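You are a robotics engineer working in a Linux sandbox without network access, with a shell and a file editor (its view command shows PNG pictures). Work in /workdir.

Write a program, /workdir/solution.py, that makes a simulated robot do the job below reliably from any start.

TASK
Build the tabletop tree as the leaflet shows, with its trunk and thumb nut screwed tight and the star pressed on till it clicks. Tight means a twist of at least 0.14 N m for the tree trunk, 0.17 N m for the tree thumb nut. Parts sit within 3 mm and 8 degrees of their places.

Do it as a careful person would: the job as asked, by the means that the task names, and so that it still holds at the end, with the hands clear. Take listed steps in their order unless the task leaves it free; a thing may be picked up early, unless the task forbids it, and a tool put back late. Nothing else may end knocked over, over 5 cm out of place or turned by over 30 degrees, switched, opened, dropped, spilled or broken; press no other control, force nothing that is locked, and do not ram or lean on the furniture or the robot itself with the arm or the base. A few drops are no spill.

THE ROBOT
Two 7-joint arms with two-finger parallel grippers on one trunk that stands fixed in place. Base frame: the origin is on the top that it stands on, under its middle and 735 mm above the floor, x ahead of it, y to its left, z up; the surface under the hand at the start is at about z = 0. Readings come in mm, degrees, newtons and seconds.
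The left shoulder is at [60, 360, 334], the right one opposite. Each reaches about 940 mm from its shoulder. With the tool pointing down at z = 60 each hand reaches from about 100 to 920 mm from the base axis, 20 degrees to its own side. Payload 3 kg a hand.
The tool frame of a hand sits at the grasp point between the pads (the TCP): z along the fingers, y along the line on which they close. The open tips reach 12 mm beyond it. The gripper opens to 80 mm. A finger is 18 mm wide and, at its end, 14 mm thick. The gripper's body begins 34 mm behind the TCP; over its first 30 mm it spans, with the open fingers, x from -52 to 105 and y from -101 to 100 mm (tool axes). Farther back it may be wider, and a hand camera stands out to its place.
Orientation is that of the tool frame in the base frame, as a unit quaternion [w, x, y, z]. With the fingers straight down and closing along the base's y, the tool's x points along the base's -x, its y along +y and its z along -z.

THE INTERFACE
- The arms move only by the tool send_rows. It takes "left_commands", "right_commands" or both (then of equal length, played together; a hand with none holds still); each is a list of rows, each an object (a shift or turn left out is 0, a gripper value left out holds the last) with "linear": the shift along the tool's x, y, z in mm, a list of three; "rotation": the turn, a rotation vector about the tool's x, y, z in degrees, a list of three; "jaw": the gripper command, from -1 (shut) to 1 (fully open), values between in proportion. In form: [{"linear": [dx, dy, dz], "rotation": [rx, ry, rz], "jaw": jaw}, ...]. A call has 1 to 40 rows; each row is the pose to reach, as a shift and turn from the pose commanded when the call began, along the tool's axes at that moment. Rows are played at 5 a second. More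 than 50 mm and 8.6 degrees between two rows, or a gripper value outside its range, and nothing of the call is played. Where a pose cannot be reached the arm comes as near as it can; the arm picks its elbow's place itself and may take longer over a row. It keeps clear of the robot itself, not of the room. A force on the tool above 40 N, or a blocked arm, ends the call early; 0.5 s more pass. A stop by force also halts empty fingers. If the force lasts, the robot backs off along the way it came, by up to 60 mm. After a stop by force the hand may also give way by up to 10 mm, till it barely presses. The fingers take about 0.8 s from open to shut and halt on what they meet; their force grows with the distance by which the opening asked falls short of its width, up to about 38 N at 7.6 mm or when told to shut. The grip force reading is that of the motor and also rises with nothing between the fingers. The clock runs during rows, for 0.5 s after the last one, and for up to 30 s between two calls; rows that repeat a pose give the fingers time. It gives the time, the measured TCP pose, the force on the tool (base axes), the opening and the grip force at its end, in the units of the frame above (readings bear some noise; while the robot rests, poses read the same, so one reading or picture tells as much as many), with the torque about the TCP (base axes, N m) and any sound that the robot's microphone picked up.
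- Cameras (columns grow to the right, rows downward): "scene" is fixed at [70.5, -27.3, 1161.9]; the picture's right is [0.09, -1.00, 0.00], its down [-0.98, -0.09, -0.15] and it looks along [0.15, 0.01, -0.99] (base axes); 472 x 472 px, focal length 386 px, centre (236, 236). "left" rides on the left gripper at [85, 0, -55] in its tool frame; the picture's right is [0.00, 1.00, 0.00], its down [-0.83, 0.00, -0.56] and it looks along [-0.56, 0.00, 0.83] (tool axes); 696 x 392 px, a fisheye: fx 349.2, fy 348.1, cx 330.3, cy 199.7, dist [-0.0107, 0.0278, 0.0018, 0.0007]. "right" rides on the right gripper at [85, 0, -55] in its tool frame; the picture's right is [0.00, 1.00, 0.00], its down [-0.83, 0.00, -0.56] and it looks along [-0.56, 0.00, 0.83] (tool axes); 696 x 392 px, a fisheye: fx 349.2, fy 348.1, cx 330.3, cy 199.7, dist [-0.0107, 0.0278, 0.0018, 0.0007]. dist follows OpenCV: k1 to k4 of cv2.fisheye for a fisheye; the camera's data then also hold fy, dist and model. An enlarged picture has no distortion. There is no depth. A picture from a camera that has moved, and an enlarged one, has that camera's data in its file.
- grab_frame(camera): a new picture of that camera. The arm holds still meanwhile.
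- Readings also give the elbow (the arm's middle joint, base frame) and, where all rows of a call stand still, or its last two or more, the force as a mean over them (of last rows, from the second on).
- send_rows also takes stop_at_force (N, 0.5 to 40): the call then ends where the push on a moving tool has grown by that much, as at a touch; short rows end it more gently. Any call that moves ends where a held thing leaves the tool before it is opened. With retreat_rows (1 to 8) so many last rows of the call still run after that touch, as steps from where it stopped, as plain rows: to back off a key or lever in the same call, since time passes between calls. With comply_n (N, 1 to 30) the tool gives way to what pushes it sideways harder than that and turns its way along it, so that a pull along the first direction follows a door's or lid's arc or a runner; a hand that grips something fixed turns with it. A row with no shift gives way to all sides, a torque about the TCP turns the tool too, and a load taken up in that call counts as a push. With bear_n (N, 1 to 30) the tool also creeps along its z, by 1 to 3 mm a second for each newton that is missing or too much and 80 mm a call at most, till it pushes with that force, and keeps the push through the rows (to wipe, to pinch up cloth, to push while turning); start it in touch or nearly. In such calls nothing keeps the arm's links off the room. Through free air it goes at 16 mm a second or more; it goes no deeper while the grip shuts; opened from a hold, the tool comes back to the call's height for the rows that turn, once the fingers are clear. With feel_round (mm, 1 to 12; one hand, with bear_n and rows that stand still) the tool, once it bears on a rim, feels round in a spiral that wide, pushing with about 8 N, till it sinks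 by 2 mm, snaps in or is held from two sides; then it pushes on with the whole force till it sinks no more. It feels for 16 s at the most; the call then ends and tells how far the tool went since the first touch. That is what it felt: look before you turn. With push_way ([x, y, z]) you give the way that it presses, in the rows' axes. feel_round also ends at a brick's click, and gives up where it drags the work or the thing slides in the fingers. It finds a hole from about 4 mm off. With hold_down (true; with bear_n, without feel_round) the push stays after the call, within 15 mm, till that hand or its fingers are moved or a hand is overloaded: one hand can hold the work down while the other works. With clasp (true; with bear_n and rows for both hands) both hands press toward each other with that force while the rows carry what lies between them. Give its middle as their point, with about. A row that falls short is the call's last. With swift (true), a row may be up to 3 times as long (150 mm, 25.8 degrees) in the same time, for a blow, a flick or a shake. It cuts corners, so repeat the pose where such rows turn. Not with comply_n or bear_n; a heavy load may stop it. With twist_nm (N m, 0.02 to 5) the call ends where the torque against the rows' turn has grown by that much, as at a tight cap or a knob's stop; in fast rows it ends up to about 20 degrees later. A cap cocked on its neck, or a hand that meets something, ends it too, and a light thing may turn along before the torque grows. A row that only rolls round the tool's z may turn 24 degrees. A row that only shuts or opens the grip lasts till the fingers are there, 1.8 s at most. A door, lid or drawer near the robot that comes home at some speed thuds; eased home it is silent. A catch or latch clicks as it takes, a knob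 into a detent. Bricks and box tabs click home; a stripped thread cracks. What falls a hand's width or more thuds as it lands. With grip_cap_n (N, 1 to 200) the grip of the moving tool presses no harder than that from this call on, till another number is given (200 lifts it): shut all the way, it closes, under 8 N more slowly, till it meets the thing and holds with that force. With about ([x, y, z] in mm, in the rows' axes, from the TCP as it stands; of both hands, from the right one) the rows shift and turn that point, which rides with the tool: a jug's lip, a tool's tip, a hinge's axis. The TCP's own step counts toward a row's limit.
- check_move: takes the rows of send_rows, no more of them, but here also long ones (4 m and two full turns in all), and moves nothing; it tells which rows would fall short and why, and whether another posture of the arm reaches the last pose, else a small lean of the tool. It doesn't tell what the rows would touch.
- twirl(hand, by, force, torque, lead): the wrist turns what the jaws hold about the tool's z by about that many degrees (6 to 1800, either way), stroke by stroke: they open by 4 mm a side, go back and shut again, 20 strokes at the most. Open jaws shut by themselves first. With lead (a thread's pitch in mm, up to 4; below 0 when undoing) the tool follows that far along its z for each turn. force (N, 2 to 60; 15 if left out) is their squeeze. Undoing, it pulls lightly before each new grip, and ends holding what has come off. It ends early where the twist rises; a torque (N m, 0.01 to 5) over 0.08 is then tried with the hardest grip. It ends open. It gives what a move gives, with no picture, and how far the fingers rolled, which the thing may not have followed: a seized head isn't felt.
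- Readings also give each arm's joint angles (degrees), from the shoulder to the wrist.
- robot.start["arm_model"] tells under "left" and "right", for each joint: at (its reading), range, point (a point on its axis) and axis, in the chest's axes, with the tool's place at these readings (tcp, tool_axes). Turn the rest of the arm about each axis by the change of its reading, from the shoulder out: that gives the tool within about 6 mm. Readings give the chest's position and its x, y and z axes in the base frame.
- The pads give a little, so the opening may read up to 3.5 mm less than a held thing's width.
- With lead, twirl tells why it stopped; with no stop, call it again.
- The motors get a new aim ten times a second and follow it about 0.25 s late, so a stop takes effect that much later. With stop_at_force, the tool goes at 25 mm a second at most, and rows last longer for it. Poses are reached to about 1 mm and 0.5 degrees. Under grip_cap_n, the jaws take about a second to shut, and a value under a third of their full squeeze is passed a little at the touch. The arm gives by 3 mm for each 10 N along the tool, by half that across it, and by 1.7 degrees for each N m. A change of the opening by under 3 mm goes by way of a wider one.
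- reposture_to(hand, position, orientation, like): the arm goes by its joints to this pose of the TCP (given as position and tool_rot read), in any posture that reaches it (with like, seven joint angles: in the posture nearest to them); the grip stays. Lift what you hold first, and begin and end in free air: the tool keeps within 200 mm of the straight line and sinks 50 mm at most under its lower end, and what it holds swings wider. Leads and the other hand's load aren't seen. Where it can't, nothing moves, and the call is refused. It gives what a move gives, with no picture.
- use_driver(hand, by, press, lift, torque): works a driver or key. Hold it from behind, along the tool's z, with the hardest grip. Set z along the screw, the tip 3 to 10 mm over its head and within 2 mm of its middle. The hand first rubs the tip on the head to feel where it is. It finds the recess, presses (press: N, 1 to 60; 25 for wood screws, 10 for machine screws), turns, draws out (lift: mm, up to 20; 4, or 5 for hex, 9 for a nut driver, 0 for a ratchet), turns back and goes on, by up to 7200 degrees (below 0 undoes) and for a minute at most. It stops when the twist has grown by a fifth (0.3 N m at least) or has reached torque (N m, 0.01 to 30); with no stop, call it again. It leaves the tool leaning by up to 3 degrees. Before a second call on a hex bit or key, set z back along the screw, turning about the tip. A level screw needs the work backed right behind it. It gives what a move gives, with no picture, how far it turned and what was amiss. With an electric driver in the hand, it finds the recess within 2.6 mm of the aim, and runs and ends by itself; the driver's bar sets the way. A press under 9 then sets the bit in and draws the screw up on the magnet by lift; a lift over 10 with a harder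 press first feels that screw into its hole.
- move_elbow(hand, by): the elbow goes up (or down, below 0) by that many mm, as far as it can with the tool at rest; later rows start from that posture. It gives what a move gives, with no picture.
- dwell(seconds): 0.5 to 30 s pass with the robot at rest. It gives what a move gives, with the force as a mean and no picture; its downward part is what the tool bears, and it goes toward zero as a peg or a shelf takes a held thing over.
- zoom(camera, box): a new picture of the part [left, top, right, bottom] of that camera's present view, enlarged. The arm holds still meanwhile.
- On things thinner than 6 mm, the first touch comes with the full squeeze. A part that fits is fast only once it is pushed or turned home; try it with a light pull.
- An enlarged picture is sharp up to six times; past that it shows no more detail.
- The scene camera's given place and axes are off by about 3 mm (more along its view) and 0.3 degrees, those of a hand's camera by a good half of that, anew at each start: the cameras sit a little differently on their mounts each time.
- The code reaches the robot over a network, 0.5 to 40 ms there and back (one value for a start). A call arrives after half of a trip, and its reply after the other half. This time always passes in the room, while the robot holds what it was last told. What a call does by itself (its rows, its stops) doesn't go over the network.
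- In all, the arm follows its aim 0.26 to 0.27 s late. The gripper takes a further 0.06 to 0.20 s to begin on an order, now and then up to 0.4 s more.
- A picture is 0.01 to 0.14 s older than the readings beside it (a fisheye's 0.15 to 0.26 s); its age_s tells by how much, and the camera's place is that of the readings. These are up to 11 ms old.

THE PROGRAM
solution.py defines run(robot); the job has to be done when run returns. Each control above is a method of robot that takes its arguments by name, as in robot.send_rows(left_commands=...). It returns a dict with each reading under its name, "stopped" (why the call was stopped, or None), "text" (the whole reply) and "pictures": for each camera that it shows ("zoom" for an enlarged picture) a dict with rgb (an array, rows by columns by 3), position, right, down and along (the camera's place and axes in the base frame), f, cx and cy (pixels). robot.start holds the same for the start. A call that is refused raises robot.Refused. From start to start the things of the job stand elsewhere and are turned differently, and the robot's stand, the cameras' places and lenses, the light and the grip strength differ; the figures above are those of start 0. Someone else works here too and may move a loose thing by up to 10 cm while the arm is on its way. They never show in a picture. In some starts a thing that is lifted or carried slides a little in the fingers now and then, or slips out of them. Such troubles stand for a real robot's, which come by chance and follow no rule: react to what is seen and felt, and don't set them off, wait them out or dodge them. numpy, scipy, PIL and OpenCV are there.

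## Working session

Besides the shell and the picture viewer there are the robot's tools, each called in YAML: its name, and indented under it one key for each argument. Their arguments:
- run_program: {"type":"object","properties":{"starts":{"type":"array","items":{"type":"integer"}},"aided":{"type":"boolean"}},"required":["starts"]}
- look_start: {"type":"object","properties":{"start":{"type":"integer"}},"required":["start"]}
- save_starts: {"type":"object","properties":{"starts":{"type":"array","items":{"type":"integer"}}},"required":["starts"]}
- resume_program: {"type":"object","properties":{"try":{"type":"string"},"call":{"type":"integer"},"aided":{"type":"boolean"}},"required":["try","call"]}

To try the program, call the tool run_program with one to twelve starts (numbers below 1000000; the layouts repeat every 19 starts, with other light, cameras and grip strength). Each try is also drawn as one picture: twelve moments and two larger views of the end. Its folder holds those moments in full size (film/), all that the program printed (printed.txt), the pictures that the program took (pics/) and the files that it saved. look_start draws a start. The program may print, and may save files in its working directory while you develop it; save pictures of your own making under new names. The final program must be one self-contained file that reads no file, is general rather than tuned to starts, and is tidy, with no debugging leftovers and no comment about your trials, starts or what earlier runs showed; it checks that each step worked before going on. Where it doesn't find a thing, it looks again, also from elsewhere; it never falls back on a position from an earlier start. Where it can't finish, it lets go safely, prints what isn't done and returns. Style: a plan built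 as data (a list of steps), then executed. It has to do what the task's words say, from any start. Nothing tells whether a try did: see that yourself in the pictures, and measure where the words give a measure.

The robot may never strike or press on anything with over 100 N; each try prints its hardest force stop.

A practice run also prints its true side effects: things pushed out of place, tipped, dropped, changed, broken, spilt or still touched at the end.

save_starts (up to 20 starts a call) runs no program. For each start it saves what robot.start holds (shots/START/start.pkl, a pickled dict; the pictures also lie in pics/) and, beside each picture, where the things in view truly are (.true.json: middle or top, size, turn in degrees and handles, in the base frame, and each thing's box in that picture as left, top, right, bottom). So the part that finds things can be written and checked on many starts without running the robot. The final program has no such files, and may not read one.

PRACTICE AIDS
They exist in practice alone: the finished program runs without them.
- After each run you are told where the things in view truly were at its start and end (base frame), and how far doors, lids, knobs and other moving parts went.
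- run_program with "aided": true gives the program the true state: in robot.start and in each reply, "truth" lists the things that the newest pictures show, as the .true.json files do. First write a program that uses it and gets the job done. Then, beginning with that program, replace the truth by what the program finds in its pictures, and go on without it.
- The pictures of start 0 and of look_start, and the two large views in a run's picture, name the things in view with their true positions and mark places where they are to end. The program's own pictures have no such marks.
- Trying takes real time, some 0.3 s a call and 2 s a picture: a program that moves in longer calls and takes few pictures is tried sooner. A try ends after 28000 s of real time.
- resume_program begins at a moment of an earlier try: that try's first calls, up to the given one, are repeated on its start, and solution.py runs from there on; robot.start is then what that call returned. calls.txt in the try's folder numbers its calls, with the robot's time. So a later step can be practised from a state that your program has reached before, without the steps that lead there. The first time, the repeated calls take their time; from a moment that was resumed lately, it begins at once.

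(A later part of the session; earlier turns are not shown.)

```bash
cd /workdir; cat src/h_*.py
```

```text
# ---------------------------------------------------------------- the job

ATTEMPTS = 4
# Where a hole is tried for after each look.
PECKS = [[(0, 0), (0, 0)], [(0, 0), *ring(1.5, 0, 5)[:, 0, :2]], [(0, 0), *ring(2, 0, 6)[:, 0, :2]],
         ring(3.6, 0, 10)[:, 0, :2]]
# The sideways shifts that free a part which has caught on the rod.
WIGGLE = [(1.5, 0), (1.5, 0), (-1.5, 0), (-1.5, 0), (0, 0), (0, 1.5), (0, 1.5), (0, -1.5), (0, -1.5), (0, 0)]
THREAD_LENGTH, THREAD_PITCH = 27, 1
# The tool at the trunk's foot, leaning so that the rod passes the hand: drawn back, gripping, and while it turns.
FOOT_WAY = [pose @ holds([(-5.5, 0, 21, 28, 0)], [-49])[0].tool for pose in (shift(-25), UPRIGHT, turn(z=-15), turn(z=-30))]
# The tool with its shut fingertips on the base, leaning away from the rod.
STEADYING = {side: [replace(hold, tool=turn(z=side * yaw) @ hold.tool) for yaw in range(35, 95, 5)
                    for hold in holds([(radius, 0, BASE_TOP + 13, 0, 0) for radius in (60, 68)], (52, 61), 55)]
             for side in (-1, 1)}


class Job(World):
    """The steps of the work. Each raises Trouble if its check fails."""

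    def __init__(self, robot, parts):
        super().__init__(robot, parts)
        self.grudges = collections.Counter()

    def first_ways(self, arms, grips):
        """Each hold with each arm, disliked the more the oftener it has failed."""
        return [Way(hold.cost + hold.grudges[arm], arm, hold) for arm in arms for hold in grips]

    def all_holds(self, part):
        return self.first_ways(self.arms, part.holds)

    def seatings(self, part, space, before):
        """The ways to bring a part to its seat. What is screwed on is held from above, with the wrist wound back."""
        before = [way for way in before if not part.screwed or lean(UPSIDE_DOWN @ way.hold.tool) < 7]
        found = ways(before, space, self.seat(part), part.twins, max(part.fall, 1))
        return [replace(way, pose=self.about_rod(90 * part.screwed) @ way.pose) for way in found]

    def space_at(self, part):
        """The space as it will be when it is a part's turn."""
        earlier = [other for other in self.parts[:self.parts.index(part)] if not other.placed]
        things = [thing for thing in self.things(part) if thing not in earlier]
        return Space(things + [Thing(other.shape, self.seat(other)) for other in earlier], self.floor)

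    def free_spots(self, part, space, rest):
        """Poses in which a part would rest on the table well clear of all else, the handiest first."""
        places = grid(280, 520, 0, step=35) + (440, 0, 0)
        places[:, 2] = self.floor.at(places)
        places = places[(places[:, 2] < CLUTTER_TOP) & (norm((places - origin(self.base.pose))[:, :2]) > 190)]
        poses = np.array([shift(*place) @ turn(z=yaw) @ rest
                          for place in places for yaw in ((0, 45, 90, 135) if len(part.twins) == 2 else [0])])
        floors = self.floor.at(np.array([apply(pose, part.shape.corners * (1.15, 1.8, 1)) for pose in poses]))
        poses = poses[(np.ptp(floors, axis=1) == 0) & (space.lifts(space.hand[-1:], poses, part.shape)[0] < 5)]
        room = norm(poses[:, None, :3, 3] - [thing.middle for thing in self.things(part)]).min(1).clip(0, 140)
        return poses[np.argsort(norm(poses[:, :3, 3] - (400, 0, 0)) / 6 - room)]

    def detour(self, part, takes, space, then):
        """The best way to set a part down elsewhere, with what it costs in all. then gives the ways on from a spot."""
        best, tried = (np.inf, None), []
        for spot in self.free_spots(part, space, part.rests[0]):
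            if all(rows_between(spot, other, 9) > 5 for other in tried) and len(tried) < (30 if best[1] is None else 12):
                tried.append(spot)
                puts = ways(takes, space, spot, part.twins)
                if least(puts) < best[0]:
                    best = min(best, (least(puts) + then(spot), puts[0]), key=lambda item: item[0])
        return best

    def takings(self, part, space):
        """The ways to lift a part from where it is."""
        before = self.all_holds(part)
        takes = ways(before, space, part.pose, part.twins)
        if least(takes) > 5 and len(part.twins) == 2:
            takes = cheapest_first(takes + swung_ways(before, space, part))
        return takes

    def improve(self, part):
        """Gives the best way to take a part to the tree in its turn, and a way to move it first if that is better."""
        later = self.space_at(part)
        seatings = self.seatings(part, later, self.all_holds(part))
        direct = ways(seatings, later, part.pose, part.twins)
        if least(direct) > least(seatings) + 4.5 and part.shape is not STAR:
            now = self.space(part)
            cost, put = self.detour(part, self.takings(part, now)[:12], now,
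                                    lambda spot: least(ways(seatings, later, spot, part.twins)))
            if cost + 1 < least(direct):
                return None, put
        return (direct or [None])[0], None

    def choose(self, part):
        """Lets another part of the same shape stand in for one that is hard to take as yet."""
        alike = [other for other in self.parts if other.shape is part.shape and other.pose is not None]
        alike = [other for other in alike if not self.on_rod(other)]
        if len(alike) > 1 and part in alike:
            best = min(alike, key=lambda other: max(5, least(self.takings(other, self.space(other)))))
            part.pose, best.pose = best.pose, part.pose

    def make_room(self, current):
        """Moves parts out of the way that the growing tree would make hard to take."""
        for part in self.parts[self.parts.index(current) + 1:]:
            if part.pose is not None and norm((part.middle - self.base.middle)[:2]) < 220:
                now, later = (least(self.takings(part, space)) for space in (self.space(part), self.space_at(part)))
                if later > now + 2:
                    self.relocate(part, self.improve(part)[1])

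    def relocate(self, part, put):
        if put:
            self.take(part, put.before)
            self.set_down(put)

    def fetch(self, part):
        """Gets a part into a hold in which it can go on the tree, by way of another spot or hand if need be."""
        for arm in self.arms:
            if arm.part:
                self.clear_for(arm)
                return arm
        for _ in range(4):
            take, put = self.improve(part)
            if take:
                return self.take(part, take)
            if not put and not self.takings(part, self.space(part)):
                self.clear_around(part)
            elif put:
                self.relocate(part, put)
            else:
                break
        return self.hand_over(part)

    def clear_around(self, part):
        """Moves away a loose neighbour that keeps the hand from a part."""
        loose = [other for other in self.things(part) if other in self.parts and not other.placed]
        fixed = [thing for thing in self.things(part) if thing not in loose]
        for way, other in itertools.product(self.takings(part, Space(fixed, self.floor))[:1], loose):
            if not ways([way], Space([*fixed, other], self.floor), way.pose, [UPRIGHT]):
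                space = self.space(other)
                put = self.detour(other, self.takings(other, space)[:12], space, lambda spot: 0)[1]
                if put:
                    return self.relocate(other, put)

    def hand_over(self, part):
        space = self.space(part)
        way = meeting(self.takings(part, space)[:40], self.seatings(part, space, self.all_holds(part)))
        if not way:
            part.pose = None
            raise Trouble("no way to take it")
        giver, taker = self.take(part, way.before), way.arm
        way.hold.grudges[taker] += 1.5
        giver.travel(way.pose @ giver.hold.tool, self.space())
        self.sight_held(giver)
        tool = giver.pose @ inv(giver.hold.tool) @ way.hold.tool
        taker.travel(tool @ shift(z=-140), opening=way.hold.opening)
        taker.move(tool @ shift(z=-40))
        try:
            if taker.feel(tool, 4, 3):
                raise Trouble("the hand met something")
            taker.grip(way.hold.width)
            taker.part, taker.hold = part, way.hold
            giver.let_go(14)
        finally:
            free = taker if giver.part else giver
            free.move(free.aim @ shift(z=-140))
            self.park(free)
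        return taker

    def take(self, part, way):
        """Grips a part, and lifts it unless it is on the rod."""
        arm, twin, loose = way.arm, inv(part.pose) @ way.pose, not self.on_rod(part)
        self.clear_for(arm)
        way.hold.grudges[arm] += 1.5
        if loose:
            arm.jaws(80)
            self.sight(arm, part, way.tool)
        again = ways([way], self.space(part), part.pose, [twin], way.short + 2.5)
        if not again:
            raise Misjudged("no room for the hand")
        tool = again[0].tool
        arm.travel(up(45, tool), self.space(), way.hold.opening)
        if arm.feel(up(18, tool), 4, 4) or arm.feel(tool, 3, 2):
            if arm.pose[2, 3] > tool[2, 3] + 3:
                arm.move(up(45, arm.aim))
                part.pose = None
                raise Trouble("the hand met something")
            arm.move(up(1, arm.aim))
        pose, part.pose = again[0].pose, None
        arm.grip(way.hold.width)
        x, _, z = origin(inv(pose @ way.hold.tool) @ arm.pose)
        arm.part, arm.hold = part, Hold(way.hold.tool @ shift(x, 0, z), way.hold.width)
        if loose:
            arm.play([up(20, arm.aim)], step=8)
        way.hold.grudges[arm] -= 1.5
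        return arm

    def set_down(self, way):
        arm, part = way.arm, way.arm.part
        tool = way.pose @ arm.hold.tool
        arm.travel(up(40, tool), self.space())
        arm.feel(up(6, tool), 4, 4) or arm.feel(up(-8, tool), 2.5, 1)
        arm.let_go(14)
        part.pose = way.pose
        arm.move(up(45, arm.aim))

    def put_away(self, arm):
        """Sets down what a hand holds, at any free spot."""
        space = self.space()
        for rest in resting(arm.part.shape, UPRIGHT) + arm.part.rests[1:]:
            for spot in self.free_spots(arm.part, space, rest)[:60]:
                puts = ways([Way(0, arm, arm.hold)], space, spot, arm.part.twins, 6)
                if least(puts) < 6:
                    return self.set_down(puts[0])
        raise Trouble("no room to set it down")

    def seating(self, arm):
        """The best way to bring what a hand holds to its seat."""
        found = self.seatings(arm.part, self.space(), [Way(0, arm, arm.hold)])
        if not found:
            raise Trouble("it sits badly in the fingers")
        return found[0]

    def bring(self, part):
        """Fetches a part and finds the tip that it goes on. Gives the arm that holds it."""
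        arm = self.fetch(part)
        self.sight_tip(arm, self.seating(arm).tool)
        return arm

    def enter(self, arm):
        """Sets the held part's hole over the tip. Gives the way on down to its seat."""
        part = arm.part
        part.offered = True
        for pecks in PECKS:
            self.sight_held(arm)
            way = self.seating(arm)
            seat = way.pose
            arm.travel(up(part.rim + 9, seat @ way.hold.tool), self.space())
            for peck in pecks:
                way.pose = shift(*peck) @ seat
                level = up(part.rim, way.pose @ way.hold.tool)
                arm.move(up(2.5, level))
                arm.feel(up(-6, level), 3.5, 0.8)
                if arm.pose[2, 3] < level[2, 3] - 3.3:
                    if self.sunk(arm, way):
                        return way
                    break
            arm.move(up(40, level))
        raise Trouble("the hole was not found")

    def sunk(self, arm, way):
        """Whether a part has gone down over the tip with the hand, rather than pivoted in the fingers."""
        if arm.part.lopsided:
            self.sight_held(arm)
        if (arm.pose @ inv(arm.hold.tool))[2, 3] > way.pose[2, 3] + arm.part.rim - 3:
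            return False
        arm.hold = way.hold
        return True

    def regrip(self, part):
        """Takes hold of a part that is on the rod, and turns it into line. Gives the way on down to its seat."""
        space, seat = self.space(part), self.seat(part)
        height, yaw = self.offset(part)
        part.pose = up(height, seat @ turn(z=yaw))
        takes = cheapest_first(take for way in self.seatings(part, space, self.all_holds(part))[:30]
                               for take in ways([way], space, part.pose, [inv(seat) @ way.pose]))
        if not takes:
            raise Trouble("no way to take hold of it on the rod")
        arm, way = self.take(part, takes[0]), takes[0].before
        way.hold = arm.hold
        with contextlib.suppress(Trouble):
            arm.play([up(height + 0.5, self.about_rod(angle) @ way.pose @ way.hold.tool)
                      for angle in np.linspace(yaw, 0, 2 + int(abs(yaw) / 3))])
        return way

    def offset(self, part):
        """How far a part on the rod is above its seat, and how far it is turned out of line."""
        miss = inv(self.seat(part)) @ part.pose
        return miss[2, 3], wrap(heading(miss), 180) * (len(part.twins) == 2)

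    def inspect(self, part, way):
        """Looks at a part that has been let go on the rod, and tells whether it sits in its place."""
        arm, tool, part.pose = way.arm, way.tool, self.seat(part)
        views = self.stereo(arm, part, tool, 25)
        part.pose = None
        if not self.find_on_rod(part, views, 36):
            views = self.stereo(arm, self.parts[0], up(part.rim + 40, way.pose @ way.hold.tool), part.shape.radius)
            if not self.find_on_rod(part, views):
                raise Trouble("it is not on the tree")
        height, yaw = self.offset(part)
        part.placed = abs(height) < 2.6 and abs(yaw) < 5
        if part.placed:
            part.pose = self.seat(part)
        return part.placed

    def lower(self, arm, tool, force, step):
        """Lowers a part along the rod, wiggling it where it catches. Tells whether it got down."""
        for _ in range(5):
            if arm.aim[2, 3] < tool[2, 3] + 0.5 or not arm.feel(tool, force, step) or arm.aim[2, 3] < tool[2, 3] + 2.5:
                return True
            arm.play([shift(x, y, -1.2) @ arm.aim for x, y in WIGGLE])
        return False

    def slide(self, part, way):
        """Takes a part slowly past the end of the rod's thread, quickly along the rod, and slowly to its seat."""
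        stages = [(part.rim - THREAD_LENGTH - 5, 3, 1), (way.short + (17 if part.mouth else 4), 6, 4), (-1, 4, 1.2)]
        with contextlib.suppress(Trouble):
            for height, force, step in stages:
                height = max(height, way.short if way.short > 1 else -1)
                if not self.lower(way.arm, up(height, way.pose @ way.hold.tool), force, step):
                    break
        way.arm.let_go()

    def thread(self, part):
        """Slides a part down the rod, and sets it right if it does not come to sit in its place."""
        if self.on_rod(part):
            way = self.any_seating(part)
        else:
            way = self.enter(self.bring(part))
            self.slide(part, way)
        for _ in range(3):
            if self.inspect(part, way):
                return
            way = self.regrip(part)
            self.slide(part, way)
        raise Trouble("it does not sit in its place")

    def any_seating(self, part):
        """A way for an empty hand to come to a part's seat, with the other arm parked."""
        found = self.seatings(part, self.space(part), self.all_holds(part))
        if not found:
            raise Trouble("its place is out of reach")
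        self.clear_for(found[0].arm)
        return found[0]

    def pressing(self, helper):
        """The best way to press on the base with the arm well clear of a hand that works on the rod."""
        place = origin(self.base.pose)
        found = ways(self.first_ways([helper], STEADYING[helper.reach.side]), self.space(self.base), shift(*place), [UPRIGHT], 1)
        if not found:
            raise Trouble("no room for both hands")
        balls = helper.reach.solve(np.array([way.tool for way in found]))[2]
        gaps = norm(balls[:, :, None] - place - np.outer(range(240, 440, 40), (0, 0, 1))).min((1, 2))
        return found[np.argmin([way.cost for way in found] + ((215 - gaps).clip(0) / 25) ** 2)]

    @contextlib.contextmanager
    def steadied(self, arm):
        """The other hand presses on the base while this one works on the rod. This one leaves first."""
        helper = self.other(arm)
        press = self.pressing(helper)
        press.hold.grudges[helper] += 1
        try:
            self.park(arm)
            helper.travel(up(25, press.tool), self.space(), 0)
            if not helper.feel(up(-10, press.tool), 3, 2) or helper.pose[2, 3] > press.tool[2, 3] + 5:
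                raise Trouble("the fingers did not find the base")
            helper.bear([helper.aim] * 8, 18)
            yield
        finally:
            for leaving in (arm, helper):
                with contextlib.suppress(Trouble):
                    leaving.move(up(50, leaving.pose))
                    self.park(leaving)

    @contextlib.contextmanager
    def spun_down(self, part):
        """Spins a part down its thread while the base is steadied. Gives the way that the spinning hand has come."""
        if self.on_rod(part):
            way = self.any_seating(part)
            self.sight_tip(way.arm, way.tool)
            way.pose = shift(*origin(self.seat(part)) - origin(way.pose)) @ way.pose
        else:
            way = self.seating(self.bring(part))
        arm = way.arm
        with self.steadied(arm):
            arm.travel(up(part.rim + 60, way.tool), self.space(), None if arm.part else way.hold.opening)
            if arm.part:
                way = self.enter(arm)
                for _ in range(2):
                    arm.feel(up(-3, way.tool), 4, 1)
            elif arm.feel(up(self.offset(part)[0], way.tool), 3, 3):
                raise Trouble("the hand met something")
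            height, stopped = max(0, arm.pose[2, 3] - way.tool[2, 3]), False
            part.pose = up(height, self.seat(part))
            while height > -1.2 and not stopped:
                stopped = arm.twirl(350, THREAD_PITCH)
                height -= THREAD_PITCH * 350 / 360
                arm.move(up(max(0, height), way.tool))
            part.pose = self.seat(part)
            yield way

    def tighten(self, arm, width, torque, stroke, push):
        """Grips and turns about the rod, pressing down. Tells whether the part stands fast against the torque, twice."""
        try:
            arm.grip(width)
            rod = apply(inv(arm.pose), (*origin(self.base.pose)[:2], arm.pose[2, 3])) * (1, 0, 1)
            for sweep in (stroke, 6):
                arm.bear([arm.aim] * 5, push)
                axis = shift(*apply(arm.aim, rod))
                poses = [axis @ turn(z=-angle) @ inv(axis) @ arm.aim for angle in np.arange(1.5, sweep + 1, 1.5)]
                if not arm.bear(poses, push, twist_nm=torque) or "torque" not in arm.reading["stopped"]:
                    return False
            return True
        finally:
            arm.let_go(14)

    def screw_trunk(self, part, torque):
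        """Spins the trunk on by its rod, then tightens it by its foot, which gives the fingers more purchase."""
        with self.spun_down(part):
            pass
        for _ in range(5):
            arm, frame = self.foot_grip(part)
            self.clear_for(arm)
            arm.travel(up(60, frame @ FOOT_WAY[0]), self.space(), 50)
            if arm.feel(frame @ FOOT_WAY[0], 4, 4) or arm.feel(frame @ FOOT_WAY[1], 3, 2):
                arm.move(up(10, frame @ FOOT_WAY[0]))
                raise Trouble("the hand met something")
            arm.move(frame @ FOOT_WAY[1])
            try:
                part.placed = self.tighten(arm, 28, torque, 24, 12)
            finally:
                arm.move(up(3, arm.pose @ inv(FOOT_WAY[1]) @ FOOT_WAY[0]))
            if part.placed:
                return
        raise Trouble("it does not get tight")

    def foot_grip(self, part):
        """The arm and the side from which the trunk's foot is best turned."""
        frames, space = part.pose @ np.array(ALL_TURNS), self.space(part)
        costs = {(arm, side): cost / len(FOOT_WAY) + self.grudges[arm, side] for arm in self.arms for side, cost in
                 enumerate(sum(space.rate(arm.reach, frames @ tool, 50, 0.5)[0] for tool in FOOT_WAY))}
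        arm, side = min(costs, key=costs.get)
        if np.isinf(costs[arm, side]):
            raise Trouble("no room to grip the foot")
        self.grudges[arm, side] += 1
        return arm, frames[side]

    def screw_nut(self, part, torque):
        with self.spun_down(part) as way:
            for _ in range(8):
                way.arm.glide(way.tool)
                if self.tighten(way.arm, way.hold.width, torque, 40, 2):
                    break
            else:
                raise Trouble("it does not get tight")
        if not self.inspect(part, way):
            raise Trouble("it does not sit in its place")

    def press_star(self, part, force):
        """Presses the star on till it clicks, or till it bears the force at its seat."""
        way = self.regrip(part) if self.on_rod(part) else self.enter(self.bring(part))
        arm, home = way.arm, False
        arm.clicked = False
        with contextlib.suppress(Trouble):
            while not home and arm.aim[2, 3] > way.tool[2, 3] - 10:
                arm.play([up(-1, arm.aim)], step=0.5)
                home = arm.read("wrist_force")[2] > (force / 3 if arm.clicked else force)
        arm.let_go()
        part.placed = self.inspect(part, way) and home
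        if not part.placed:
            raise Trouble("it has not clicked into its place")

    def carry_out(self, action, part, *details):
        """Tries a step till it is done, looking at the table anew after any trouble."""
        doubtful = False
        for _ in range(ATTEMPTS):
            try:
                for arm in self.arms:
                    if arm.part and not (arm.part is part and self.seatings(part, self.space(), [Way(0, arm, arm.hold)])):
                        self.put_away(arm)
                if self.floor is None:
                    self.look_for(self.base, *self.parts)
                elif doubtful or part.pose is None:
                    self.look_for(self.base, part)
                if not any(arm.part for arm in self.arms):
                    self.choose(part)
                    self.make_room(part)
                action(self, part, *details)
                return True
            except Trouble as trouble:
                print(f"{part.name}: {trouble}")
                doubtful = not isinstance(trouble, Misjudged)
        return False

    def withdraw(self):
        for arm in self.arms:
            with contextlib.suppress(Trouble):
                if arm.part:
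                    self.put_away(arm)
            with contextlib.suppress(Trouble):
                self.park(arm)


def make_plan():
    """The leaflet's steps, each an action, a part and the action's details."""
    plan = [(Job.screw_trunk, trunk(), 0.25), (Job.thread, round_part("collar", "red", COLLAR, BASE_TOP, fall=165))]
    for tier, (size, length) in enumerate([("longest", 190), ("long", 155), ("short", 120), ("shortest", 85)]):
        level = BASE_TOP + 28 + 40 * tier
        if tier:
            plan.append((Job.thread, round_part("bead", "wood", BEAD, level - 14, fall=110)))
        plan += [(Job.thread, bough(size, colour, length, level)) for colour in ("dark", "pale")]
    return plan + [(Job.screw_nut, round_part("thumb nut", "gold", NUT, level + 26), 0.28), (Job.press_star, star(), 20)]


def run(robot):
    plan = make_plan()
    job = Job(robot, [part for _, part, *_ in plan])
    for step in plan:
        if not job.carry_out(*step):
            break
    job.withdraw()
    undone = [part.name for part in job.parts if not part.placed]
    print("Not done: " + ", ".join(undone) if undone else "The tree is built.")
```

```bash
cd /workdir; cat src/f_*.py src/g_*.py
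```

```text
# ---------------------------------------------------------------- an arm


def up(height, pose):
    return shift(z=height) @ pose


def straight(start, goal, step=ROW_SHIFT):
    """Poses a row apart on the straight way to the goal."""
    change, count = untwist(inv(start) @ goal), max(1, int(np.ceil(rows_between(start, goal, step) - 0.01)))
    return [start @ twist(change * (i + 1) / count) for i in range(count)]


class Arm:
    """One arm with its hand, its camera, and the part that it holds."""

    def __init__(self, robot, side):
        self.robot, self.side, self.reading = robot, side, robot.start
        self.reach = Reach(robot.start["arm_model"][side], robot.start["chest position"])
        self.camera = Camera(robot.start["pictures"][side], self.pose)
        self.aim, self.doubt = self.pose, 1.0  # the commanded pose, as far as it is known
        self.part = self.hold = None
        self.skew = None  # the shift that sets right what the camera sees of the tree when the arm is parked
        self.still = self.clicked = False

    def read(self, name):
        return np.array(self.reading[f"{self.side}_{name}"], float)

    @property
    def pose(self):
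        return make_pose(Rotation.from_quat(np.roll(self.read("tool_rot"), -1)).as_matrix(), self.read("position"))

    def riders(self, tool):
        """The fingers, and the part in them if there is one, at a pose of the tool."""
        riders = [Thing(fingers(round(float(self.read("finger_gap")))), tool)]
        return riders + [Thing(self.part.shape, tool @ inv(self.hold.tool))] if self.part else riders

    def call(self, control, goal=None, **options):
        """Uses a control of the robot and tells why it was stopped, if it was."""
        try:
            self.reading = getattr(self.robot, control)(**options)
        except self.robot.Refused as refusal:
            self.reading = self.robot.dwell(seconds=0.5)
            self.aim = self.pose
            raise Trouble(f"{control} was refused: {refusal}")
        self.still = control == "dwell"
        self.clicked |= bool(re.search("heard.*(snap|click)", self.reading["text"]))
        if goal is not None and not self.reading["stopped"]:
            self.aim, self.doubt = goal, self.doubt + 0.02 + rows_between(self.aim, goal, 150) ** 2 / 4
        elif not self.still:
            self.aim, self.doubt = self.pose, 0.25
        if self.part and self.read("finger_gap") < max(self.hold.width - 6, self.hold.width / 3):
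            name, self.part = self.part.name, None
            raise Trouble(f"the {name} has left the fingers")
        return self.reading["stopped"]

    def rows(self, poses, opening=None):
        jaw = {} if opening is None else {"jaw": float(np.clip(opening / 40 - 1, -1, 1))}
        steps = (untwist(inv(self.aim) @ pose).tolist() for pose in poses)
        return {f"{self.side}_commands": [{"linear": step[:3], "rotation": step[3:], **jaw} for step in steps]}

    def play(self, poses, opening=None, step=ROW_SHIFT, **options):
        """Moves through poses on straight lines, and tells whether something stopped it."""
        poses = [pose for ends in zip([self.aim, *poses], poses) for pose in straight(*ends, step)]
        while True:
            far = [i for i, pose in enumerate(poses) if norm(untwist(inv(self.aim) @ pose)[3:]) > 150]
            count = min(40, len(poses), *far)
            if self.call("send_rows", poses[count - 1], **self.rows(poses[:count], opening), **options):
                return True
            if rows_between(self.pose, poses[count - 1], 12) > 1:
                self.aim = self.pose
                raise Trouble(f"the {self.side} hand fell short")
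            if count == len(poses):
                return False
            poses = straight(self.aim, poses[count], step) + poses[count + 1:]

    def move(self, *poses, opening=None):
        """Moves through free air and comes to rest, where the measured pose corrects the commanded one."""
        if self.play([*poses, poses[-1]], opening):
            raise Trouble(f"the {self.side} arm was stopped: {self.reading['stopped']}")
        if norm(self.read("wrist_force")) < 2.5:
            miss = untwist(inv(self.aim) @ self.pose)
            gain = 1 if norm(miss[:3]) > 2.5 else self.doubt / (self.doubt + 0.25)
            self.aim, self.doubt = self.aim @ twist(gain * miss), 0.25 * gain

    def feel(self, goal, force, step):
        """Moves in short rows till the goal or a touch, and tells whether there was one."""
        way = unit(origin(goal) - origin(self.aim))
        touched = self.play([goal], step=step, stop_at_force=force)
        if touched and "row's line" in self.reading["text"]:
            self.aim = shift(*way * (way @ (origin(self.pose) - origin(goal)))) @ goal
        return touched

    def bear(self, poses, force, **options):
        """Moves through poses while pressing down, and keeps pressing. Tells whether something stopped it."""
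        stopped = self.play(poses, bear_n=force, hold_down=True, push_way=(-self.aim[2, :3]).tolist(), **options)
        self.doubt = 9
        return stopped

    def glide(self, *corners, opening=None):
        """Moves on straight lines, and pauses at each corner so as not to cut it."""
        corners = [b for a, b in zip([self.aim, *corners], corners) if rows_between(a, b) > 0.02]
        if corners or opening is not None:
            self.move(*np.repeat(corners or [self.aim], 2, 0)[:-1], opening=opening)

    def swing(self, goal):
        """Goes by the joints, in stages over which the tool keeps near a straight line."""
        start, end = self.read("joint angles"), self.reach.posture(goal)
        for angles in np.linspace(start, end, int(abs(end - start)[:6].max() / 55) + 2)[1:]:
            pose = self.reach.forward(angles)[0]
            if self.call("reposture_to", hand=self.side, position=origin(pose).tolist(), like=angles.tolist(),
                         orientation=np.roll(Rotation.from_matrix(pose[:3, :3]).as_quat(), 1).tolist()):
                raise Trouble(f"the {self.side} arm was stopped: {self.reading['stopped']}")

    def free_glide(self, start, goal, space):
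        """The start and the goal, raised so that the straight way between them is free."""
        way = np.array([start, *straight(start, goal)])
        lifts = space.headroom(self, way) if space and rows_between(start, goal) > 0.01 else 0
        level = np.where(lifts > 1, way[:, 2, 3] + lifts, 0).max()
        return [up(max(0, level - end[2, 3]), end) for end in (start, goal)]

    def free_swing(self, start, goal, space):
        """The start and the goal, raised so that the way by the joints between them is free."""
        ends = [start, goal]
        while space:
            a, b = self.reach.posture(ends[0], self.read("joint angles")), self.reach.posture(ends[1])
            way = [self.reach.forward(angles)[0] for angles in np.linspace(a, b, 8 + int(abs(b - a).max() / 4))]
            lifts = space.headroom(self, np.array(way))
            if lifts.max() < 2:
                break
            nearer = int(2 * lifts.argmax() >= len(way))
            ends[nearer] = up(lifts.max() + 6, ends[nearer])
        return ends

    def raise_elbow(self):
        sag = self.reach.solve(self.aim[None])[2][0, -1, 2] - self.read("elbow")[2]
        if sag > 60:
            with contextlib.suppress(Trouble):
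                self.call("move_elbow", hand=self.side, by=float(sag))

    def travel(self, goal, space=None, opening=None):
        """Goes up, over what stands in the way, and down to the goal. Long ways go by the joints."""
        self.raise_elbow()
        if rows_between(self.aim, goal) < 3:
            return self.glide(*self.free_glide(self.aim, goal, space), goal, opening=opening)
        leaving = self.free_glide(self.aim, self.reach.handy(self.aim), space)
        coming = self.free_glide(self.reach.handy(goal), goal, space)
        start, end = self.free_swing(leaving[1], coming[0], space)
        self.glide(*leaving, start)
        self.swing(end)
        self.glide(*coming, goal, opening=opening)

    def jaws(self, opening):
        self.call("send_rows", self.aim, **self.rows([self.aim], opening))

    def grip(self, width):
        """Shuts the fingers on something that is expected to be so wide."""
        self.jaws(0)
        if not max(width - 4.5, width / 2) < self.read("finger_gap") < width + 2:
            raise Trouble(f"the fingers shut to {self.read('finger_gap')} mm, not on {width:.0f} mm")

    def let_go(self, margin=10):
        self.part = None
        self.jaws(self.read("finger_gap") + margin)

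    def twirl(self, by, lead):
        """Spins what is between the fingers and leaves it, then rolls back. Tells whether the twist stopped it."""
        wrist, self.part = self.read("joint angles")[6], None
        try:
            return self.call("twirl", hand=self.side, by=by, force=20, lead=lead)
        except Trouble:
            self.let_go()
            raise
        finally:
            back = self.reach.side * (self.read("joint angles")[6] - wrist)
            self.glide(*(self.aim @ turn(z=angle) for angle in np.linspace(0, back, 3)))

    def zoom(self, box):
        if not self.still:
            self.call("dwell", seconds=0.5)
        picture = self.robot.zoom(camera=self.side, box=[int(v) for v in box])["pictures"]["zoom"]
        return View(picture, self.camera, self.pose, self.riders(self.pose))

    def look(self, thing, margin):
        """An enlarged picture of a thing and the margin around it."""
        points = apply(thing.pose, thing.shape.corners)[:, None] + grid(1, 1, 0, step=1) * margin
        pixels = self.camera.pixels(apply(inv(Eye(self.camera, self.pose, ()).pose), points.reshape(-1, 3)))
        low, high = pixels.min(0).clip(0, self.camera.size), pixels.max(0).clip(0, self.camera.size)
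        half = np.clip((high - low).max() / 2, 50, self.camera.size.min() / 2)
        middle = ((low + high) / 2).clip(half, self.camera.size - half)
        return self.zoom([*(middle - half), *(middle + half)])

    def calibrate(self):
        """Finds how the camera really sits on the hand, from the open fingers. Tells whether it could."""
        self.camera.fix = np.eye(4)
        views = [self.zoom(box) for box in ((110, 262, 240, 392), (430, 262, 560, 392))]
        for view in views:
            view.screens = []
        eye, tool = views[0].pose, views[0].tool
        rough = search(OPEN_PADS, [tool], views, grid(8, 8, 6, step=0.8) @ eye[:3, :3].T)[0][1]
        start = inv(eye) @ tool @ inv(rough) @ eye
        step = adjust(OPEN_PADS, views, lambda x, view: eye @ inv(start @ twist(x)) @ inv(eye) @ tool,
                      (2, 2, 2, 0.1, 0.1, 0.3), (2, 1.5, 1, 0.6, 0.4, 0.3))
        self.camera.fix = start @ twist(step)
        return agreement(OPEN_PADS, tool, views) > 0.65


# ---------------------------------------------------------------- what is known of the table

# Where the left camera is, and its heading, in each survey. The right one mirrors it.
SURVEYS = [[(490, 230, 0), (250, 230, 0)], [(430, 40, -25), (330, 330, -60), (560, 200, -100)],
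           [(380, 120, 70), (420, -60, -110), (300, 200, 40)]]
HALVES = [(70, 0, 335, 280), (325, 0, 590, 280)]


class World:
    """The arms, and the poses of all things as last seen. A pose that is not known is None."""

    def __init__(self, robot, parts):
        self.arms, self.parts = [Arm(robot, "left"), Arm(robot, "right")], parts
        self.base = Thing(BASE, None, "base", "wood", resting(BASE, UPRIGHT))
        self.fixtures = [Thing(MAST, UPRIGHT), *(Thing(COLUMN, shift(*arm.reach.shoulder[:2])) for arm in self.arms)]
        self.floor, self.surveys = None, itertools.cycle(SURVEYS)

    def things(self, without=None):
        return [thing for thing in [*self.fixtures, self.base, *self.parts] if thing.pose is not None and thing is not without]

    @property
    def due(self):
        return next((part for part in self.parts if not part.placed), None)

    def space(self, without=None):
        return self.floor and Space(self.things(without), self.floor)

    def other(self, arm):
        return self.arms[arm is self.arms[0]]

    def park(self, arm):
        rest = shift(330, 370 * arm.reach.side, 700) @ pointing(0, 0)
        if rows_between(arm.pose, rest) > 1:
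            arm.travel(rest, self.space())

    def clear_for(self, arm):
        self.park(self.other(arm))

    def survey(self, spots):
        """Pictures of the whole table. The first ones also serve to calibrate the cameras."""
        views = []
        for arm in self.arms:
            self.clear_for(arm)
            own, ready = [], self.floor is not None
            for x, y, yaw in spots:
                tool = pointing(yaw * arm.reach.side, 24)
                arm.travel(shift(x, y * arm.reach.side, 520) @ shift(*-apply(tool, origin(arm.camera.mount))) @ tool,
                           self.space(), None if arm.part else 80)
                ready = ready or arm.calibrate()
                own += [arm.zoom(box) for box in HALVES]
            if self.floor is None:
                arm.camera.wood = wood_tint(own[arm.side == "right"::2])
            views += own
        return views

    def look_for(self, *wanted):
        """Surveys the table, from further places if need be, till the wanted things are found."""
        held, due = [arm.part for arm in self.arms], self.due
        for spots in itertools.islice(self.surveys, len(SURVEYS)):
            views = self.survey(spots)
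            if self.floor is None:
                self.floor = Floor(views)
                self.fixtures.append(Thing(LEAFLET, find_leaflet(views, self.floor)))
            loose = [part for part in self.parts if not part.placed and part not in held]
            if self.on_rod(self.parts[0]):
                self.find_tree(views)
            else:
                loose.append(self.base)
            for thing in loose:
                self.confirm(thing, views)
            for thorough in (False, True):
                find([thing for thing in loose if thing.pose is None], views, self.floor, self.things(), thorough)
                if due in loose and due.offered and due.pose is None and self.base.pose is not None:
                    self.find_on_rod(due, views)
            missing = [thing for thing in wanted if thing.pose is None and thing not in held]
            if not missing:
                return
        if self.base in missing or due in missing:
            raise Trouble(f"the {missing[0].name} is not to be seen")

    def confirm(self, thing, views):
        """Finds a thing's pose anew where it was, and forgets it if the views show that it is not there."""
        if thing is not self.base and self.on_rod(thing):
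            thing.pose = None
        if thing.pose is not None:
            others = self.things(thing)
            plain = [view for view in views if view.share(thing.shape, thing.pose, others) > 0.75]
            plain = sorted(plain, key=lambda view: -view.scale(thing.middle))[:2]
            if plain:
                score, pose = max((settle(thing, thing.pose, [view], self.floor, others) for view in plain), key=first)
                thing.pose = pose if score > FOUND else None

    def on_rod(self, thing):
        known = thing.pose is not None and self.base.pose is not None
        return known and norm((thing.middle - self.base.middle)[:2]) < 14

    def move_tree(self, change):
        for thing in [thing for thing in self.parts if self.on_rod(thing)] + [self.base]:
            thing.pose = change @ thing.pose

    def find_tree(self, views):
        """Follows the tree if it has been moved. If only its top bough has been turned, that is no longer placed."""
        shifts, trunk = grid(120, 120, 0), self.parts[0]
        near = sorted(views, key=lambda view: -view.share(TRUNK, trunk.pose) * view.scale(trunk.middle))[:3]
        scores = sum(sweep(thing.shape, thing.pose, view, shifts) for thing in (trunk, self.base) for view in near)
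        moved = norm(shifts[scores.argmax()])
        if moved > 4:
            self.move_tree(shift(*shifts[scores.argmax()]))
        for top in [part for part in self.parts if part.placed and part.lopsided][-1:]:
            turns = [self.about_rod(yaw) for yaw in range(-44, 45, 2)]
            best = search(top.shape, turns @ top.pose, near, grid(3, 3, 0), self.things(top))[0][1]
            yaw = heading(best @ inv(top.pose))
            if abs(yaw) > 5 and moved > 15:
                self.move_tree(self.about_rod(yaw))
            elif abs(yaw) > 5:
                top.pose, top.placed = self.about_rod(yaw) @ top.pose, False

    def about_rod(self, yaw):
        return self.base.pose @ turn(z=yaw) @ inv(self.base.pose)

    def seat(self, part):
        return self.base.pose @ part.seat

    def find_on_rod(self, part, views, span=200):
        """Looks for a part on the rod, at its seat or up to span above it, and tells whether it is there."""
        seat, others = self.seat(part), self.things(part)
        views = sorted(views, key=lambda view: -view.share(part.shape, seat, others))[:2]
        yaws = range(-90, 90, 3) if len(part.twins) == 2 else [0]
        turned = [up(20 * (abs(yaw) > 15 and part.mouth > 0), seat @ turn(z=yaw)) for yaw in yaws]
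        play = 12 if part.shape is COLLAR else 1.5
        shifts = grid(play, play, span / 2) + (0, 0, span / 2 - 2)
        shifts = shifts[shifts[:, 2] < BASE_TOP + TRUNK_TOP - part.seat[2, 3]]
        rough = search(part.shape, turned, views, shifts, others)[0][1]
        fits = [fit(part.shape, start, views, (2, 2, 3, 2, 2, 3), 2.5, others) for start in (seat, rough)]
        score, pose = max(((likeness(part, pose, views, others), pose) for pose in fits), key=lambda item: item[0])
        if score > FOUND:
            part.pose = pose
        return score > FOUND

    def stereo(self, arm, thing, tool, margin, without=None):
        """Two pictures of a thing, from places to either side of a pose of the tool."""
        space, others = self.space(), self.things(without or thing)
        across = unit(tool[:3, 1] * (1, 1, 0))
        along, views = np.cross(across, (0, 0, 1)), []
        for side in sorted((-1, 1), key=lambda side: side * across @ (origin(tool) - origin(arm.pose))):
            offsets = [side * a * across + b * along for a in (20, 40, 60, 85) for b in (0, -35, 35, -70, 70)]
            tools = np.array([shift(*offset) @ tool for offset in offsets])
            tools[:, 2, 3] += space.headroom(arm, tools)
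            shares = [Eye(arm.camera, pose, arm.riders(pose)).share(thing.shape, thing.pose, others) for pose in tools]
            detours = norm(tools[:, :3, 3] - origin(tool) - side * 45 * across)
            costs = space.rate(arm.reach, tools, arm.read("finger_gap"), rises=[0])[0]
            best = np.argmax(np.array(shares) - detours / 500 - np.minimum(costs / 20, 5))
            arm.travel(tools[best], space)
            views.append(arm.look(thing, margin))
        return views

    def sight(self, arm, part, tool):
        """Finds a loose part anew from close by, in another rest if it does not lie as it seemed."""
        def best(poses, shifts):
            return settle(part, search(part.shape, poses, views, shifts, others)[0][1], views, self.floor, others)

        views, others = self.stereo(arm, part, tool, 12), self.things(part)
        centre, ground = shift(*part.middle), shift(*part.middle[:2], self.floor.at(part.middle) % CLUTTER_TOP)
        found = [best([centre @ turn(z=yaw) @ inv(centre) @ part.pose for yaw in (0, -3, 3, -6, 6)], grid(10, 10, 6))]
        if found[0][0] < 0.62:
            turns = [ground @ turn(z=heading(part.pose) + yaw) for yaw in range(0, 360, 4)]
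            found += [best(turns @ rest, grid(14, 14, 0)) for rest in part.rests]
        score, pose = max(found, key=first)
        part.pose = pose if score > FOUND else None
        if part.pose is None:
            raise Trouble(f"the {part.name} is not where it was")

    def sight_tip(self, arm, tool):
        """Finds the tip that the held part goes on, and with it the tree."""
        trunk = self.parts[0]
        self.move_tree(shift(z=self.floor.at(self.base.middle) % CLUTTER_TOP - self.base.pose[2, 3]))
        tip = Thing(ROD_TIP if self.on_rod(trunk) else STUD, self.seat(trunk))
        views = self.stereo(arm, tip, tool, 14, trunk)
        others = self.things(trunk)
        tiles = [shift(*tile) @ tip.pose for tile in grid(12, 12, 0, step=6)]
        starts = [tip.pose] + [pose for _, pose in search(tip.shape, tiles, views, grid(3, 3, 0, step=0.75), others)[:6]]
        fits = [fit(tip.shape, start, views, (2, 2, 1, 0.01, 0.01, 0.01), 1.5, others) for start in starts]
        top = [part for part in self.parts if part.placed][-1:]
        found = []
        for change in (shift(*origin(pose) - origin(tip.pose)) for pose in fits):
            own = min(agreement(tip.shape, change @ tip.pose, [view], others) for view in views)
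            below = sum(agreement(part.shape, change @ part.pose, views, self.things(part)) for part in top)
            found.append((own + below - (0.04 + 0.08 * len(top)) * (norm(origin(change)) > 2.5), own, change))
        _, own, change = max(found, key=first)
        if own < 0.38:
            raise Trouble("the tree is not where it was")
        self.move_tree(change)

    def watch(self, arm):
        """Pictures of a held part from the parked hand, set right by the rod's tip: one, or none if it cannot tell."""
        watcher, tip = self.other(arm), Thing(ROD_TIP, self.seat(self.parts[0]))
        grip, held = arm.riders(arm.pose)
        eye = Eye(watcher.camera, watcher.pose, [grip, Thing(HAND, arm.pose)])
        if eye.share(tip.shape, tip.pose, [held]) > 0.85:
            view = watcher.look(tip, 14)
            view.screens = [*eye.screens, held]
            rough = search(tip.shape, [tip.pose], [view], grid(5, 5, 0, step=0.7) @ eye.pose[:3, :3].T)[0][1]
            seen = fit(tip.shape, rough, [view], (1, 1, 1, 0.01, 0.01, 0.01), 1.5)
            if agreement(tip.shape, seen, [view]) > 0.4:
                watcher.skew = shift(*origin(tip.pose) - origin(seen))
        if watcher.skew is None or eye.share(held.shape, held.pose) < 0.4:
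            return []
        view = watcher.look(held, 15)
        view.tool, view.screens = watcher.skew @ view.tool, eye.screens
        return [view]

    def sight_held(self, arm):
        """Finds how the part sits in the fingers now. A bough shows only its end to the hand that holds it."""
        held, tool = arm.riders(arm.pose)[1], arm.pose
        views = [arm.look(held, 8)] + (self.watch(arm) if arm.part.lopsided else [])
        views[0].screens = views[0].screens[:1]
        pads = tool @ shift(z=PAD)
        tipped = [pads @ turn(y=pitch) @ inv(pads) @ held.pose for pitch in range(-24, 25, 2)]
        slid = search(held.shape, tipped, views, grid(11, 0, 11, step=1) @ pads[:3, :3].T)[0][1]
        fits = [fit(held.shape, start, views, (2, 0.3, 1, 0.3, 1.5, 0.3), 2, frame=pads) for start in (held.pose, slid)]
        doubts = (0, 0.2 if arm.part.lopsided and len(views) == 1 else 0.05)
        scores = [agreement(held.shape, pose, views) - doubt for pose, doubt in zip(fits, doubts)]
        if max(scores) > 0.4:
            arm.hold = Hold(inv(fits[np.argmax(scores)]) @ tool, arm.hold.width)
```

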